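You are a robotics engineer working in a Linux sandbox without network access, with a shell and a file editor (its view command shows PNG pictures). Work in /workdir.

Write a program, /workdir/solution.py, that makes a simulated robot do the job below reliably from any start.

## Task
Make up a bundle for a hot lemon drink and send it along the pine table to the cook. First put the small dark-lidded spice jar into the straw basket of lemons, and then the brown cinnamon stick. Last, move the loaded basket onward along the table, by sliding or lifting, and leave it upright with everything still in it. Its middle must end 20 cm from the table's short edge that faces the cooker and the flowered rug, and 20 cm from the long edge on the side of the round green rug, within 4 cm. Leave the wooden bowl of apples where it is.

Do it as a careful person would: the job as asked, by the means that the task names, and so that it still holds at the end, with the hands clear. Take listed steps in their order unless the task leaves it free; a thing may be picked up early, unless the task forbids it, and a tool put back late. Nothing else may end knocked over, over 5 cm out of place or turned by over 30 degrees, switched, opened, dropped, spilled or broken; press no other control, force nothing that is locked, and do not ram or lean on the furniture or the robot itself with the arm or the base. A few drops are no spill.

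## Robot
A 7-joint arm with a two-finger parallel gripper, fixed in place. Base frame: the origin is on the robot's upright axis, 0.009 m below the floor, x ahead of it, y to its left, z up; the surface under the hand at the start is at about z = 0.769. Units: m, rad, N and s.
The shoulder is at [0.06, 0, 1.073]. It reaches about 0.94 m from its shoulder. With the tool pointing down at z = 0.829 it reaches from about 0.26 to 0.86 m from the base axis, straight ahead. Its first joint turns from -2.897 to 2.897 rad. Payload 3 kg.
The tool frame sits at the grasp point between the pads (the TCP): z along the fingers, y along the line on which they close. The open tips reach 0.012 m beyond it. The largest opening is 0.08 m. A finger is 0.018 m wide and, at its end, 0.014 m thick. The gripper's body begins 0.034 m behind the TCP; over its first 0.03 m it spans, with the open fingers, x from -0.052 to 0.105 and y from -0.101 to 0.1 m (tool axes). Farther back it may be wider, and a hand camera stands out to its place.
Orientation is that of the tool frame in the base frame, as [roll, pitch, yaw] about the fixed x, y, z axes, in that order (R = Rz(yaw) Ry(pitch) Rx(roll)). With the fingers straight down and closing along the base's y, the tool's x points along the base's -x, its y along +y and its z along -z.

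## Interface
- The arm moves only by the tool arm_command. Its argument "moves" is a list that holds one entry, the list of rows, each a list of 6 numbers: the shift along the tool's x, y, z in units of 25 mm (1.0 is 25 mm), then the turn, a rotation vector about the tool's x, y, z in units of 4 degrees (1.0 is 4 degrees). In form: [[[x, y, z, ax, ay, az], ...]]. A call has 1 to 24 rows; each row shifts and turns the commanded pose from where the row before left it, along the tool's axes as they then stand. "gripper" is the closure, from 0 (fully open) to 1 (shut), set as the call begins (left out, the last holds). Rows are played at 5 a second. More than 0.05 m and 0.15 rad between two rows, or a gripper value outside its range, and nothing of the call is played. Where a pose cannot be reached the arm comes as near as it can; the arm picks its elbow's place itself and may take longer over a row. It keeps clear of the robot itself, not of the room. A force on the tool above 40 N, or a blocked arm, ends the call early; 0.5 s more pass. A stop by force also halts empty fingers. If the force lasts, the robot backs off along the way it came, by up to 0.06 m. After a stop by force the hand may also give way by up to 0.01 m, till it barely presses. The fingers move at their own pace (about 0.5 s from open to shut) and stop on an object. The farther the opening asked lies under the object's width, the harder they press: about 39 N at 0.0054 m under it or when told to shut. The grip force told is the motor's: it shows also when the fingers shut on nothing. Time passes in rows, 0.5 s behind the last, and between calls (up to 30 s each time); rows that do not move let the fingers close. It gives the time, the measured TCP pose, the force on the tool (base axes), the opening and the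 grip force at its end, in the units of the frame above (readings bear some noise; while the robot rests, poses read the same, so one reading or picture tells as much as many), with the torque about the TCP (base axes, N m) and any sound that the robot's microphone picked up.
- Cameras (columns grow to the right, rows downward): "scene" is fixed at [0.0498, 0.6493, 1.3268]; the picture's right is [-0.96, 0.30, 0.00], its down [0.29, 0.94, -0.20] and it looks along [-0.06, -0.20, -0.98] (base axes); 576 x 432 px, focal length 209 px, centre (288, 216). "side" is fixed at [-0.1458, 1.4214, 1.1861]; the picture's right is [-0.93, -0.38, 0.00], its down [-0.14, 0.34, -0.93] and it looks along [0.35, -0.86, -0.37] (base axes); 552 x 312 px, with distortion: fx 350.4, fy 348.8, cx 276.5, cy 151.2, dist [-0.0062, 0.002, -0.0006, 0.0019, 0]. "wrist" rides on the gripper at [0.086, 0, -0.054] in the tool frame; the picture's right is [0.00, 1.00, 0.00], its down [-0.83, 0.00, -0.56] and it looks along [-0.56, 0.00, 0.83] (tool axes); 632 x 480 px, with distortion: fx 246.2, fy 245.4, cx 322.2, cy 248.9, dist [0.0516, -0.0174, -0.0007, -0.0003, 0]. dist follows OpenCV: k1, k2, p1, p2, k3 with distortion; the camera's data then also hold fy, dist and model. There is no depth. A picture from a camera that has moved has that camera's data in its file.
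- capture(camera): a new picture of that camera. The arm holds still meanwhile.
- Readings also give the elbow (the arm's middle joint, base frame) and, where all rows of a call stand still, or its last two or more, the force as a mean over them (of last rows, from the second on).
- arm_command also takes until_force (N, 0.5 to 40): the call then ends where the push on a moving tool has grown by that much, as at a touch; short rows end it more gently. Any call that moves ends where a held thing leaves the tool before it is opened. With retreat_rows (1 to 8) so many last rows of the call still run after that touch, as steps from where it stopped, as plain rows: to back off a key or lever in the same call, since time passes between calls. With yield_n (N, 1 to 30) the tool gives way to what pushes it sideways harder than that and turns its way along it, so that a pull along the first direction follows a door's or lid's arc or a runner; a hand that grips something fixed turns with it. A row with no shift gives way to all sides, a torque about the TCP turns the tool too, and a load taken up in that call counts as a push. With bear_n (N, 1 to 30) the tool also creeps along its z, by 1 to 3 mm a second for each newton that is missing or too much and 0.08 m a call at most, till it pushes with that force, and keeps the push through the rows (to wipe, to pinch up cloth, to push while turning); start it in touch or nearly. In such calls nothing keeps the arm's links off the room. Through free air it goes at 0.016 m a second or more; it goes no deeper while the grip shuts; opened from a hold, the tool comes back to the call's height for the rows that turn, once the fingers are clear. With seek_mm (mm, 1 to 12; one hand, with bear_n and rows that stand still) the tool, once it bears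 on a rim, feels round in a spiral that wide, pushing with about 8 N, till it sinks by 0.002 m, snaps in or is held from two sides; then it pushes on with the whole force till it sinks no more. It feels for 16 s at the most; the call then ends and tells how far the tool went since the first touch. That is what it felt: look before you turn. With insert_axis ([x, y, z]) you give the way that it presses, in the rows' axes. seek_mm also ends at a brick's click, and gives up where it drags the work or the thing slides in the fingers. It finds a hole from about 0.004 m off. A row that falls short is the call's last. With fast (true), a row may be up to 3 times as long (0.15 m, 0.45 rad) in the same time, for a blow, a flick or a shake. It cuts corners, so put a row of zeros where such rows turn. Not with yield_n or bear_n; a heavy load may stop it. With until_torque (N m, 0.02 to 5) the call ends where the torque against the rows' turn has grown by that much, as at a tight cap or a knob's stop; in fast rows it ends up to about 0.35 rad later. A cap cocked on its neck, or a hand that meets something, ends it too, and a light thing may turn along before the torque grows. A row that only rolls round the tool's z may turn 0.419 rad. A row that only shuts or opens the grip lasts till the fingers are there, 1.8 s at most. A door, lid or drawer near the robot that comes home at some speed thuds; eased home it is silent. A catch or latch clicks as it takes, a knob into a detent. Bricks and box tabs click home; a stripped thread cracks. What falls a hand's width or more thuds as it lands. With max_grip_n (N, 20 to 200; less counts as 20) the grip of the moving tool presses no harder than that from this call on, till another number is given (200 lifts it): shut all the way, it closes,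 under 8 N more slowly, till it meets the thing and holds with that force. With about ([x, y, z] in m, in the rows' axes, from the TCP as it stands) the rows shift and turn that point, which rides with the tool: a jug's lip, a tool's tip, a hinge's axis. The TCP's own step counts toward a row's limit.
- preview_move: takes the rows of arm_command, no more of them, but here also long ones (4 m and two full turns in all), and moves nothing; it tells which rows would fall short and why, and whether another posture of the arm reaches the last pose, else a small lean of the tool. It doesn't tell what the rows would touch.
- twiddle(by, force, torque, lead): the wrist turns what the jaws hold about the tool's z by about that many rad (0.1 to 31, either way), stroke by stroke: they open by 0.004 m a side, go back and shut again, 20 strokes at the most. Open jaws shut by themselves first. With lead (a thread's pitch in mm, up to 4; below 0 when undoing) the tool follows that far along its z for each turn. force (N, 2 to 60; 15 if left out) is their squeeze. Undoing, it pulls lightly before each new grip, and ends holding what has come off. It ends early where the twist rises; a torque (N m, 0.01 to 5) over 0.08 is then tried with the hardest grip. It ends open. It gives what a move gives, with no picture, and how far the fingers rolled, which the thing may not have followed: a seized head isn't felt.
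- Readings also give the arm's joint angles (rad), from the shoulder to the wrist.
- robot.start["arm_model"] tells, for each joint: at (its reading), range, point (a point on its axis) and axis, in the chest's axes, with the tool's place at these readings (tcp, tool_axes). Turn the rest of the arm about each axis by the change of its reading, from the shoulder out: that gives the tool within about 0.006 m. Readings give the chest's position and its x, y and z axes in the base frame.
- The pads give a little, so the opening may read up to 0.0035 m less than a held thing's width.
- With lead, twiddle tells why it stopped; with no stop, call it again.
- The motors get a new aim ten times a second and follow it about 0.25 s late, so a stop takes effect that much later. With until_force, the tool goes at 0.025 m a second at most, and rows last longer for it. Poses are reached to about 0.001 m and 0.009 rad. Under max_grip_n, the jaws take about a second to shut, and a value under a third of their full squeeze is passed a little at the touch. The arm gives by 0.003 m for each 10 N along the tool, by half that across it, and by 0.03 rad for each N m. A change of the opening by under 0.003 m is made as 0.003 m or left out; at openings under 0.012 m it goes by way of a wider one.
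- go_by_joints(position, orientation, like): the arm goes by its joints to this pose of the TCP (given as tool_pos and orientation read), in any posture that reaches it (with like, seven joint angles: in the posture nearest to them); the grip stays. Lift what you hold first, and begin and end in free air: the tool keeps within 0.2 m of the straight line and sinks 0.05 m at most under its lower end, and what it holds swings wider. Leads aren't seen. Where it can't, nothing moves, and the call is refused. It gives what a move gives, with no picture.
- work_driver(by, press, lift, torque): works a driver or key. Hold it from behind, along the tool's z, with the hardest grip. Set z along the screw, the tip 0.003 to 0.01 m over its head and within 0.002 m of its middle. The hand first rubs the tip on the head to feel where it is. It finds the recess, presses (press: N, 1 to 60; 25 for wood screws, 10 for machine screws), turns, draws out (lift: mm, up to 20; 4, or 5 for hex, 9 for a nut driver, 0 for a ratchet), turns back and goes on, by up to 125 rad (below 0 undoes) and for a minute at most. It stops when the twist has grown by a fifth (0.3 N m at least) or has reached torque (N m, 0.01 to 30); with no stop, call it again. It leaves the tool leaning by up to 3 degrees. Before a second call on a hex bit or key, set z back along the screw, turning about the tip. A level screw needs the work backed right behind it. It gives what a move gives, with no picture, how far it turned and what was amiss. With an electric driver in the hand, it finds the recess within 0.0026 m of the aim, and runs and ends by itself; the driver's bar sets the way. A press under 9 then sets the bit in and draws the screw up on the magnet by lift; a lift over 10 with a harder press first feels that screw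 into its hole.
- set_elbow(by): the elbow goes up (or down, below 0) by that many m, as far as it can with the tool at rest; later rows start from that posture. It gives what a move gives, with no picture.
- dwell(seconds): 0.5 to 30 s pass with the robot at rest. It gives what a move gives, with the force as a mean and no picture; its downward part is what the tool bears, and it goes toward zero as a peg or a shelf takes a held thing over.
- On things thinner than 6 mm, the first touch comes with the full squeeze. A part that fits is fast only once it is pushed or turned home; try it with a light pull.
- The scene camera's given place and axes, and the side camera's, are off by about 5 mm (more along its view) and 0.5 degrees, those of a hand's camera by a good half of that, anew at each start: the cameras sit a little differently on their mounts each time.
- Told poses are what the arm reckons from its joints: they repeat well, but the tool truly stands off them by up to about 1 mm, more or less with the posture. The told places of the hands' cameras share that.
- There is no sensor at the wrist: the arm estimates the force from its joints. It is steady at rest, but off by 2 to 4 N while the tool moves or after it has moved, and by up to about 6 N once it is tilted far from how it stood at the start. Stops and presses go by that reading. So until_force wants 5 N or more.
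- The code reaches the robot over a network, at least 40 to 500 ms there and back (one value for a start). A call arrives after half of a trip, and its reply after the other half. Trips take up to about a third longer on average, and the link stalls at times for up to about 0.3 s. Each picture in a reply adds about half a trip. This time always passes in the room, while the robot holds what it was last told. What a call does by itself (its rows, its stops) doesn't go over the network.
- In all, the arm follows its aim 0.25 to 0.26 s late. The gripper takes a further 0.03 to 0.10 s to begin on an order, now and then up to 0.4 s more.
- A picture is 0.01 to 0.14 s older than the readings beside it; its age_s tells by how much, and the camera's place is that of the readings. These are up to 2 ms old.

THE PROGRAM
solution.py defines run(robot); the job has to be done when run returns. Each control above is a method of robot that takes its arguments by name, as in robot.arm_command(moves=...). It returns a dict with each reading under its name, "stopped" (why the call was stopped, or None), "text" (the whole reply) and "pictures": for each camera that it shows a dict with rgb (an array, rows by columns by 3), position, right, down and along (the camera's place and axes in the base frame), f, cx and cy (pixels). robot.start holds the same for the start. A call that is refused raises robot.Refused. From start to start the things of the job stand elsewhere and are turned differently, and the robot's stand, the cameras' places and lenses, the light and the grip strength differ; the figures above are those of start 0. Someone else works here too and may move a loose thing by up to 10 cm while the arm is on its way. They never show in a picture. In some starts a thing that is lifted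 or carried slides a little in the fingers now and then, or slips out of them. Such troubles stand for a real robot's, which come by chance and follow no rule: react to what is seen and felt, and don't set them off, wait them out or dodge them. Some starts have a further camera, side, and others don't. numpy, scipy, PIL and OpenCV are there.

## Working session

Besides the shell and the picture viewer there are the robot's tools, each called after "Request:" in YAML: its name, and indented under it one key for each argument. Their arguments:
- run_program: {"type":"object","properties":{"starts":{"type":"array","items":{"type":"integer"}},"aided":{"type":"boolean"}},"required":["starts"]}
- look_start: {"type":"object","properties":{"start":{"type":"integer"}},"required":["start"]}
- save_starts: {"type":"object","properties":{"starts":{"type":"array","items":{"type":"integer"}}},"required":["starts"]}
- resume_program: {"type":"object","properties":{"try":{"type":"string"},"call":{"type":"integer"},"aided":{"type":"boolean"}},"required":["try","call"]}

Start 0 reads:
time_s: 0.0
tool_pos: [0.0826, 0.5016, 1.0819]
orientation: [3.141, 0.0, -3.142]
force: [0.0, 0.0, 0.0]
moment: [0.0, 0.0, 0.0]
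opening: 0.08
grasp_force: 0.1
joint angles: [1.164, -0.152, 0.347, 2.206, 0.058, 1.08, 1.48]
elbow: [0.0459, 0.0382, 1.3971]
chest position: [-0.0, -0.0, 1.0729]
chest axes: [[1.0, 0.0, 0.0], [0.0, 1.0, 0.0], [0.0, 0.0, 1.0]]
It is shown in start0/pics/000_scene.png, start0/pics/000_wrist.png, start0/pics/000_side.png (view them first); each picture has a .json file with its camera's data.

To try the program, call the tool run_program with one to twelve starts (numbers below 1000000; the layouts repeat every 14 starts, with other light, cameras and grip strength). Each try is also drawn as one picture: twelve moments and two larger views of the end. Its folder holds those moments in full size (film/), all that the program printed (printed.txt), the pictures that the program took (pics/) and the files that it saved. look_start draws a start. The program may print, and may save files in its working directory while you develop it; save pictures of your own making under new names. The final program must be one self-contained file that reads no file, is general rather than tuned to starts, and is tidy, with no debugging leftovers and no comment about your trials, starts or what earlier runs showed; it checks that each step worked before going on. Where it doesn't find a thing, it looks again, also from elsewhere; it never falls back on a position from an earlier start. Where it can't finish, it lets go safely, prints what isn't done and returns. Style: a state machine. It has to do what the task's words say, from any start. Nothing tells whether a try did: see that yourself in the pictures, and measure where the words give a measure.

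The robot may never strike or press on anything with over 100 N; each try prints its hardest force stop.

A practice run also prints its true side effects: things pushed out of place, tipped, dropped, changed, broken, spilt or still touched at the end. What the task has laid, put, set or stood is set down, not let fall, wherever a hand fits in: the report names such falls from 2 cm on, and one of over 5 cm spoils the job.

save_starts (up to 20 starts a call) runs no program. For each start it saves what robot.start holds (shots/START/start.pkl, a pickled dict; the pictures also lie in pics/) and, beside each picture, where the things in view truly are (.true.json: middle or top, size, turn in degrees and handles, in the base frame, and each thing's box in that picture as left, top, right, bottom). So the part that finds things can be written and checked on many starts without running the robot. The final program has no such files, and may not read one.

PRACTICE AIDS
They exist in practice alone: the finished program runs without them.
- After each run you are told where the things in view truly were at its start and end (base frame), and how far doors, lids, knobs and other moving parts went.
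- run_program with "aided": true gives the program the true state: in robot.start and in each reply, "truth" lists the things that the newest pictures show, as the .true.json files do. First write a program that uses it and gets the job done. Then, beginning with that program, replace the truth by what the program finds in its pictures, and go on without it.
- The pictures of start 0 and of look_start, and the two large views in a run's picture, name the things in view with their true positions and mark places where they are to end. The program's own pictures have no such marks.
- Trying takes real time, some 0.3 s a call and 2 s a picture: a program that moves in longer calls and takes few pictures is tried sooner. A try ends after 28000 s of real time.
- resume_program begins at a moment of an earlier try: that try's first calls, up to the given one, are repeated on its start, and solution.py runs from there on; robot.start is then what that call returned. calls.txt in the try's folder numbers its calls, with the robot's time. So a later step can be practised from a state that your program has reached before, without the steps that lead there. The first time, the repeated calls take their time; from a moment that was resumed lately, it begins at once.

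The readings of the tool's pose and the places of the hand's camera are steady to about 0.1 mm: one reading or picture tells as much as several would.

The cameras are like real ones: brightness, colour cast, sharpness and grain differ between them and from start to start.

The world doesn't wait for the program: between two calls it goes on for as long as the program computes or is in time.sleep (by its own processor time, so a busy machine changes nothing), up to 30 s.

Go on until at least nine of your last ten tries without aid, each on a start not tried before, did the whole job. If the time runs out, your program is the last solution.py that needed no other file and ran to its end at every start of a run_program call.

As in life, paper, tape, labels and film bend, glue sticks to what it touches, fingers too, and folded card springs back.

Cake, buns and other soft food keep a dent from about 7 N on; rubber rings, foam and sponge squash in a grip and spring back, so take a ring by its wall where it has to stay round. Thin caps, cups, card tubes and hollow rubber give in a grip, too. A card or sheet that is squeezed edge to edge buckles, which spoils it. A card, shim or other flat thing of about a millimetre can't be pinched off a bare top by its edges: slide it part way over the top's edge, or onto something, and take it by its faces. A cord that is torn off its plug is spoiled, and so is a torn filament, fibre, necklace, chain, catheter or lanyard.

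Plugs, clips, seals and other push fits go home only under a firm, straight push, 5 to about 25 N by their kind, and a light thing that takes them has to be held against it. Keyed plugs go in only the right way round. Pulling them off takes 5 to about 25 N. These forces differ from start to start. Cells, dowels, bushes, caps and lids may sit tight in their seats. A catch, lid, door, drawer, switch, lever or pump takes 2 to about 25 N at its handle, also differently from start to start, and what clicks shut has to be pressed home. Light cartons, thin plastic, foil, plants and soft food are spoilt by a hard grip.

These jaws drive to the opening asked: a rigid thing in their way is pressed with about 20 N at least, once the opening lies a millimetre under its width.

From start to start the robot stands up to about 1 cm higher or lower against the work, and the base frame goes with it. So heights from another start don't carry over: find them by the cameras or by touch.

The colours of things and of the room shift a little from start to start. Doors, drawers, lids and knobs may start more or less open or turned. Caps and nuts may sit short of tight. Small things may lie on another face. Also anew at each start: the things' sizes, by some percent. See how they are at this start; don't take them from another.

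```bash
cd /workdir; ls -laR . | head -50; cat start0/pics/*.json; nproc; free -g; python3 -c "import cv2, scipy, numpy; print(cv2.__version__, scipy.__version__, numpy.__version__)"; pip list 2>/dev/null
```

```text
.:
total 16
drwxr-xr-x  4 agent agent 4096 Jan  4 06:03 .
drwxr-xr-x 22 root  root  4096 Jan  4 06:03 ..
drwxr-xr-x  2 agent agent 4096 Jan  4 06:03 pics
drwxr-xr-x  3 agent agent 4096 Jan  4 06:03 start0

./pics:
total 8
drwxr-xr-x 2 agent agent 4096 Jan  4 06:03 .
drwxr-xr-x 4 agent agent 4096 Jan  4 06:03 ..

./start0:
total 12
drwxr-xr-x 3 agent agent 4096 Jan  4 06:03 .
drwxr-xr-x 4 agent agent 4096 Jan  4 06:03 ..
drwxr-xr-x 2 agent agent 4096 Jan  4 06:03 pics

./start0/pics:
total 1188
drwxr-xr-x 2 agent agent   4096 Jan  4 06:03 .
drwxr-xr-x 3 agent agent   4096 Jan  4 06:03 ..
-rw-r--r-- 1 agent agent    198 Jan  1  1970 000_scene.json
-rw-r--r-- 1 agent agent 500267 Jan  1  1970 000_scene.png
-rw-r--r-- 1 agent agent    278 Jan  1  1970 000_side.json
-rw-r--r-- 1 agent agent 277721 Jan  1  1970 000_side.png
-rw-r--r-- 1 agent agent    274 Jan  1  1970 000_wrist.json
-rw-r--r-- 1 agent agent 410137 Jan  1  1970 000_wrist.png
{"position": [0.0498, 0.6493, 1.3268], "right": [-0.9553, 0.2956, 0.0], "down": [0.2893, 0.9351, -0.2048], "along": [-0.0605, -0.1956, -0.9788], "f": 208.8, "cx": 288.0, "cy": 216.0, "age_s": 0.118}{"position": [-0.1458, 1.4214, 1.1861], "right": [-0.9263, -0.3768, 0.0], "down": [-0.1382, 0.3399, -0.9303], "along": [0.3505, -0.8617, -0.3669], "f": 350.4, "cx": 276.5, "cy": 151.2, "fy": 348.8, "dist": [-0.0062, 0.002, -0.0006, 0.0019, 0], "model": "radial", "age_s": 0.073}{"position": [-0.0045, 0.5022, 1.1352], "right": [0.0001, 1.0, 0.0005], "down": [0.827, -0.0003, 0.5623], "along": [0.5623, 0.0004, -0.827], "f": 246.2, "cx":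 322.2, "cy": 248.9, "fy": 245.4, "dist": [0.0516, -0.0174, -0.0007, -0.0003, 0], "model": "radial", "age_s": 0.037}2
               total        used        free      shared  buff/cache   available
Mem:               3           0           3           0           0           3
Swap:              0           0           0
4.12.0 1.16.1 2.3.5
```

View /workdir/start0/pics/000_scene.png

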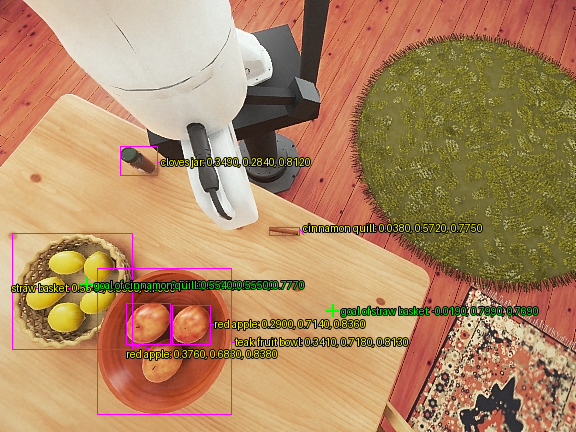

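View /workdir/start0/pics/000_wrist.png

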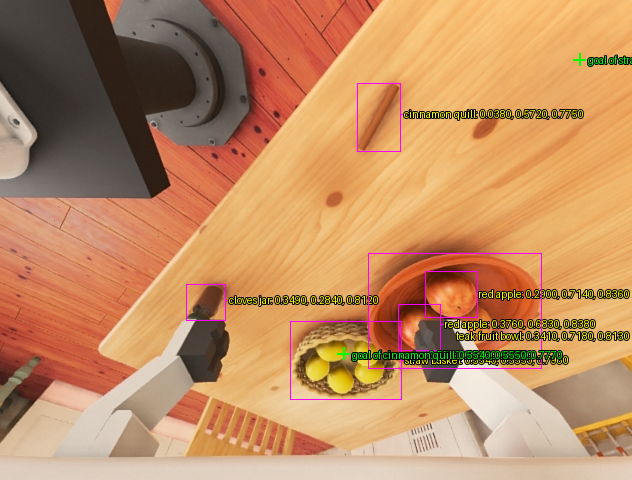

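View /workdir/start0/pics/000_side.png

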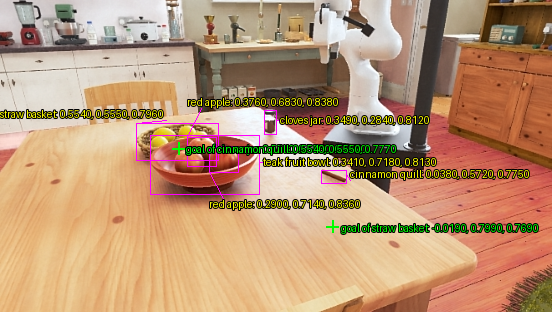

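Request:
save_starts:
  starts: [0,1,2,3,4,5,6,7,8,9,10,11,12,13,14,15,16,17,18,19]

```text
shots/0: start.pkl, pics/000_scene.true.json, pics/000_wrist.true.json, pics/000_side.true.json
shots/1: start.pkl, pics/000_scene.true.json, pics/000_wrist.true.json, pics/000_side.true.json
shots/2: start.pkl, pics/000_scene.true.json, pics/000_wrist.true.json, pics/000_side.true.json
shots/3: start.pkl, pics/000_scene.true.json, pics/000_wrist.true.json, pics/000_side.true.json
shots/4: start.pkl, pics/000_scene.true.json, pics/000_wrist.true.json, pics/000_side.true.json
shots/5: start.pkl, pics/000_scene.true.json, pics/000_wrist.true.json, pics/000_side.true.json
shots/6: start.pkl, pics/000_scene.true.json, pics/000_wrist.true.json, pics/000_side.true.json
shots/7: start.pkl, pics/000_scene.true.json, pics/000_wrist.true.json, pics/000_side.true.json
shots/8: start.pkl, pics/000_scene.true.json, pics/000_wrist.true.json, pics/000_side.true.json
shots/9: start.pkl, pics/000_scene.true.json, pics/000_wrist.true.json, pics/000_side.true.json
shots/10: start.pkl, pics/000_scene.true.json, pics/000_wrist.true.json, pics/000_side.true.json
shots/11: start.pkl, pics/000_scene.true.json, pics/000_wrist.true.json, pics/000_side.true.json
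shots/12: start.pkl, pics/000_scene.true.json, pics/000_wrist.true.json, pics/000_side.true.json
shots/13: start.pkl, pics/000_scene.true.json, pics/000_wrist.true.json, pics/000_side.true.json
shots/14: start.pkl, pics/000_scene.true.json, pics/000_wrist.true.json, pics/000_side.true.json
shots/15: start.pkl, pics/000_scene.true.json, pics/000_wrist.true.json, pics/000_side.true.json
shots/16: start.pkl, pics/000_scene.true.json, pics/000_wrist.true.json, pics/000_side.true.json
shots/17: start.pkl, pics/000_scene.true.json, pics/000_wrist.true.json, pics/000_side.true.json
shots/18: start.pkl, pics/000_scene.true.json, pics/000_wrist.true.json, pics/000_side.true.json
shots/19: start.pkl, pics/000_scene.true.json, pics/000_wrist.true.json, pics/000_side.true.json
```

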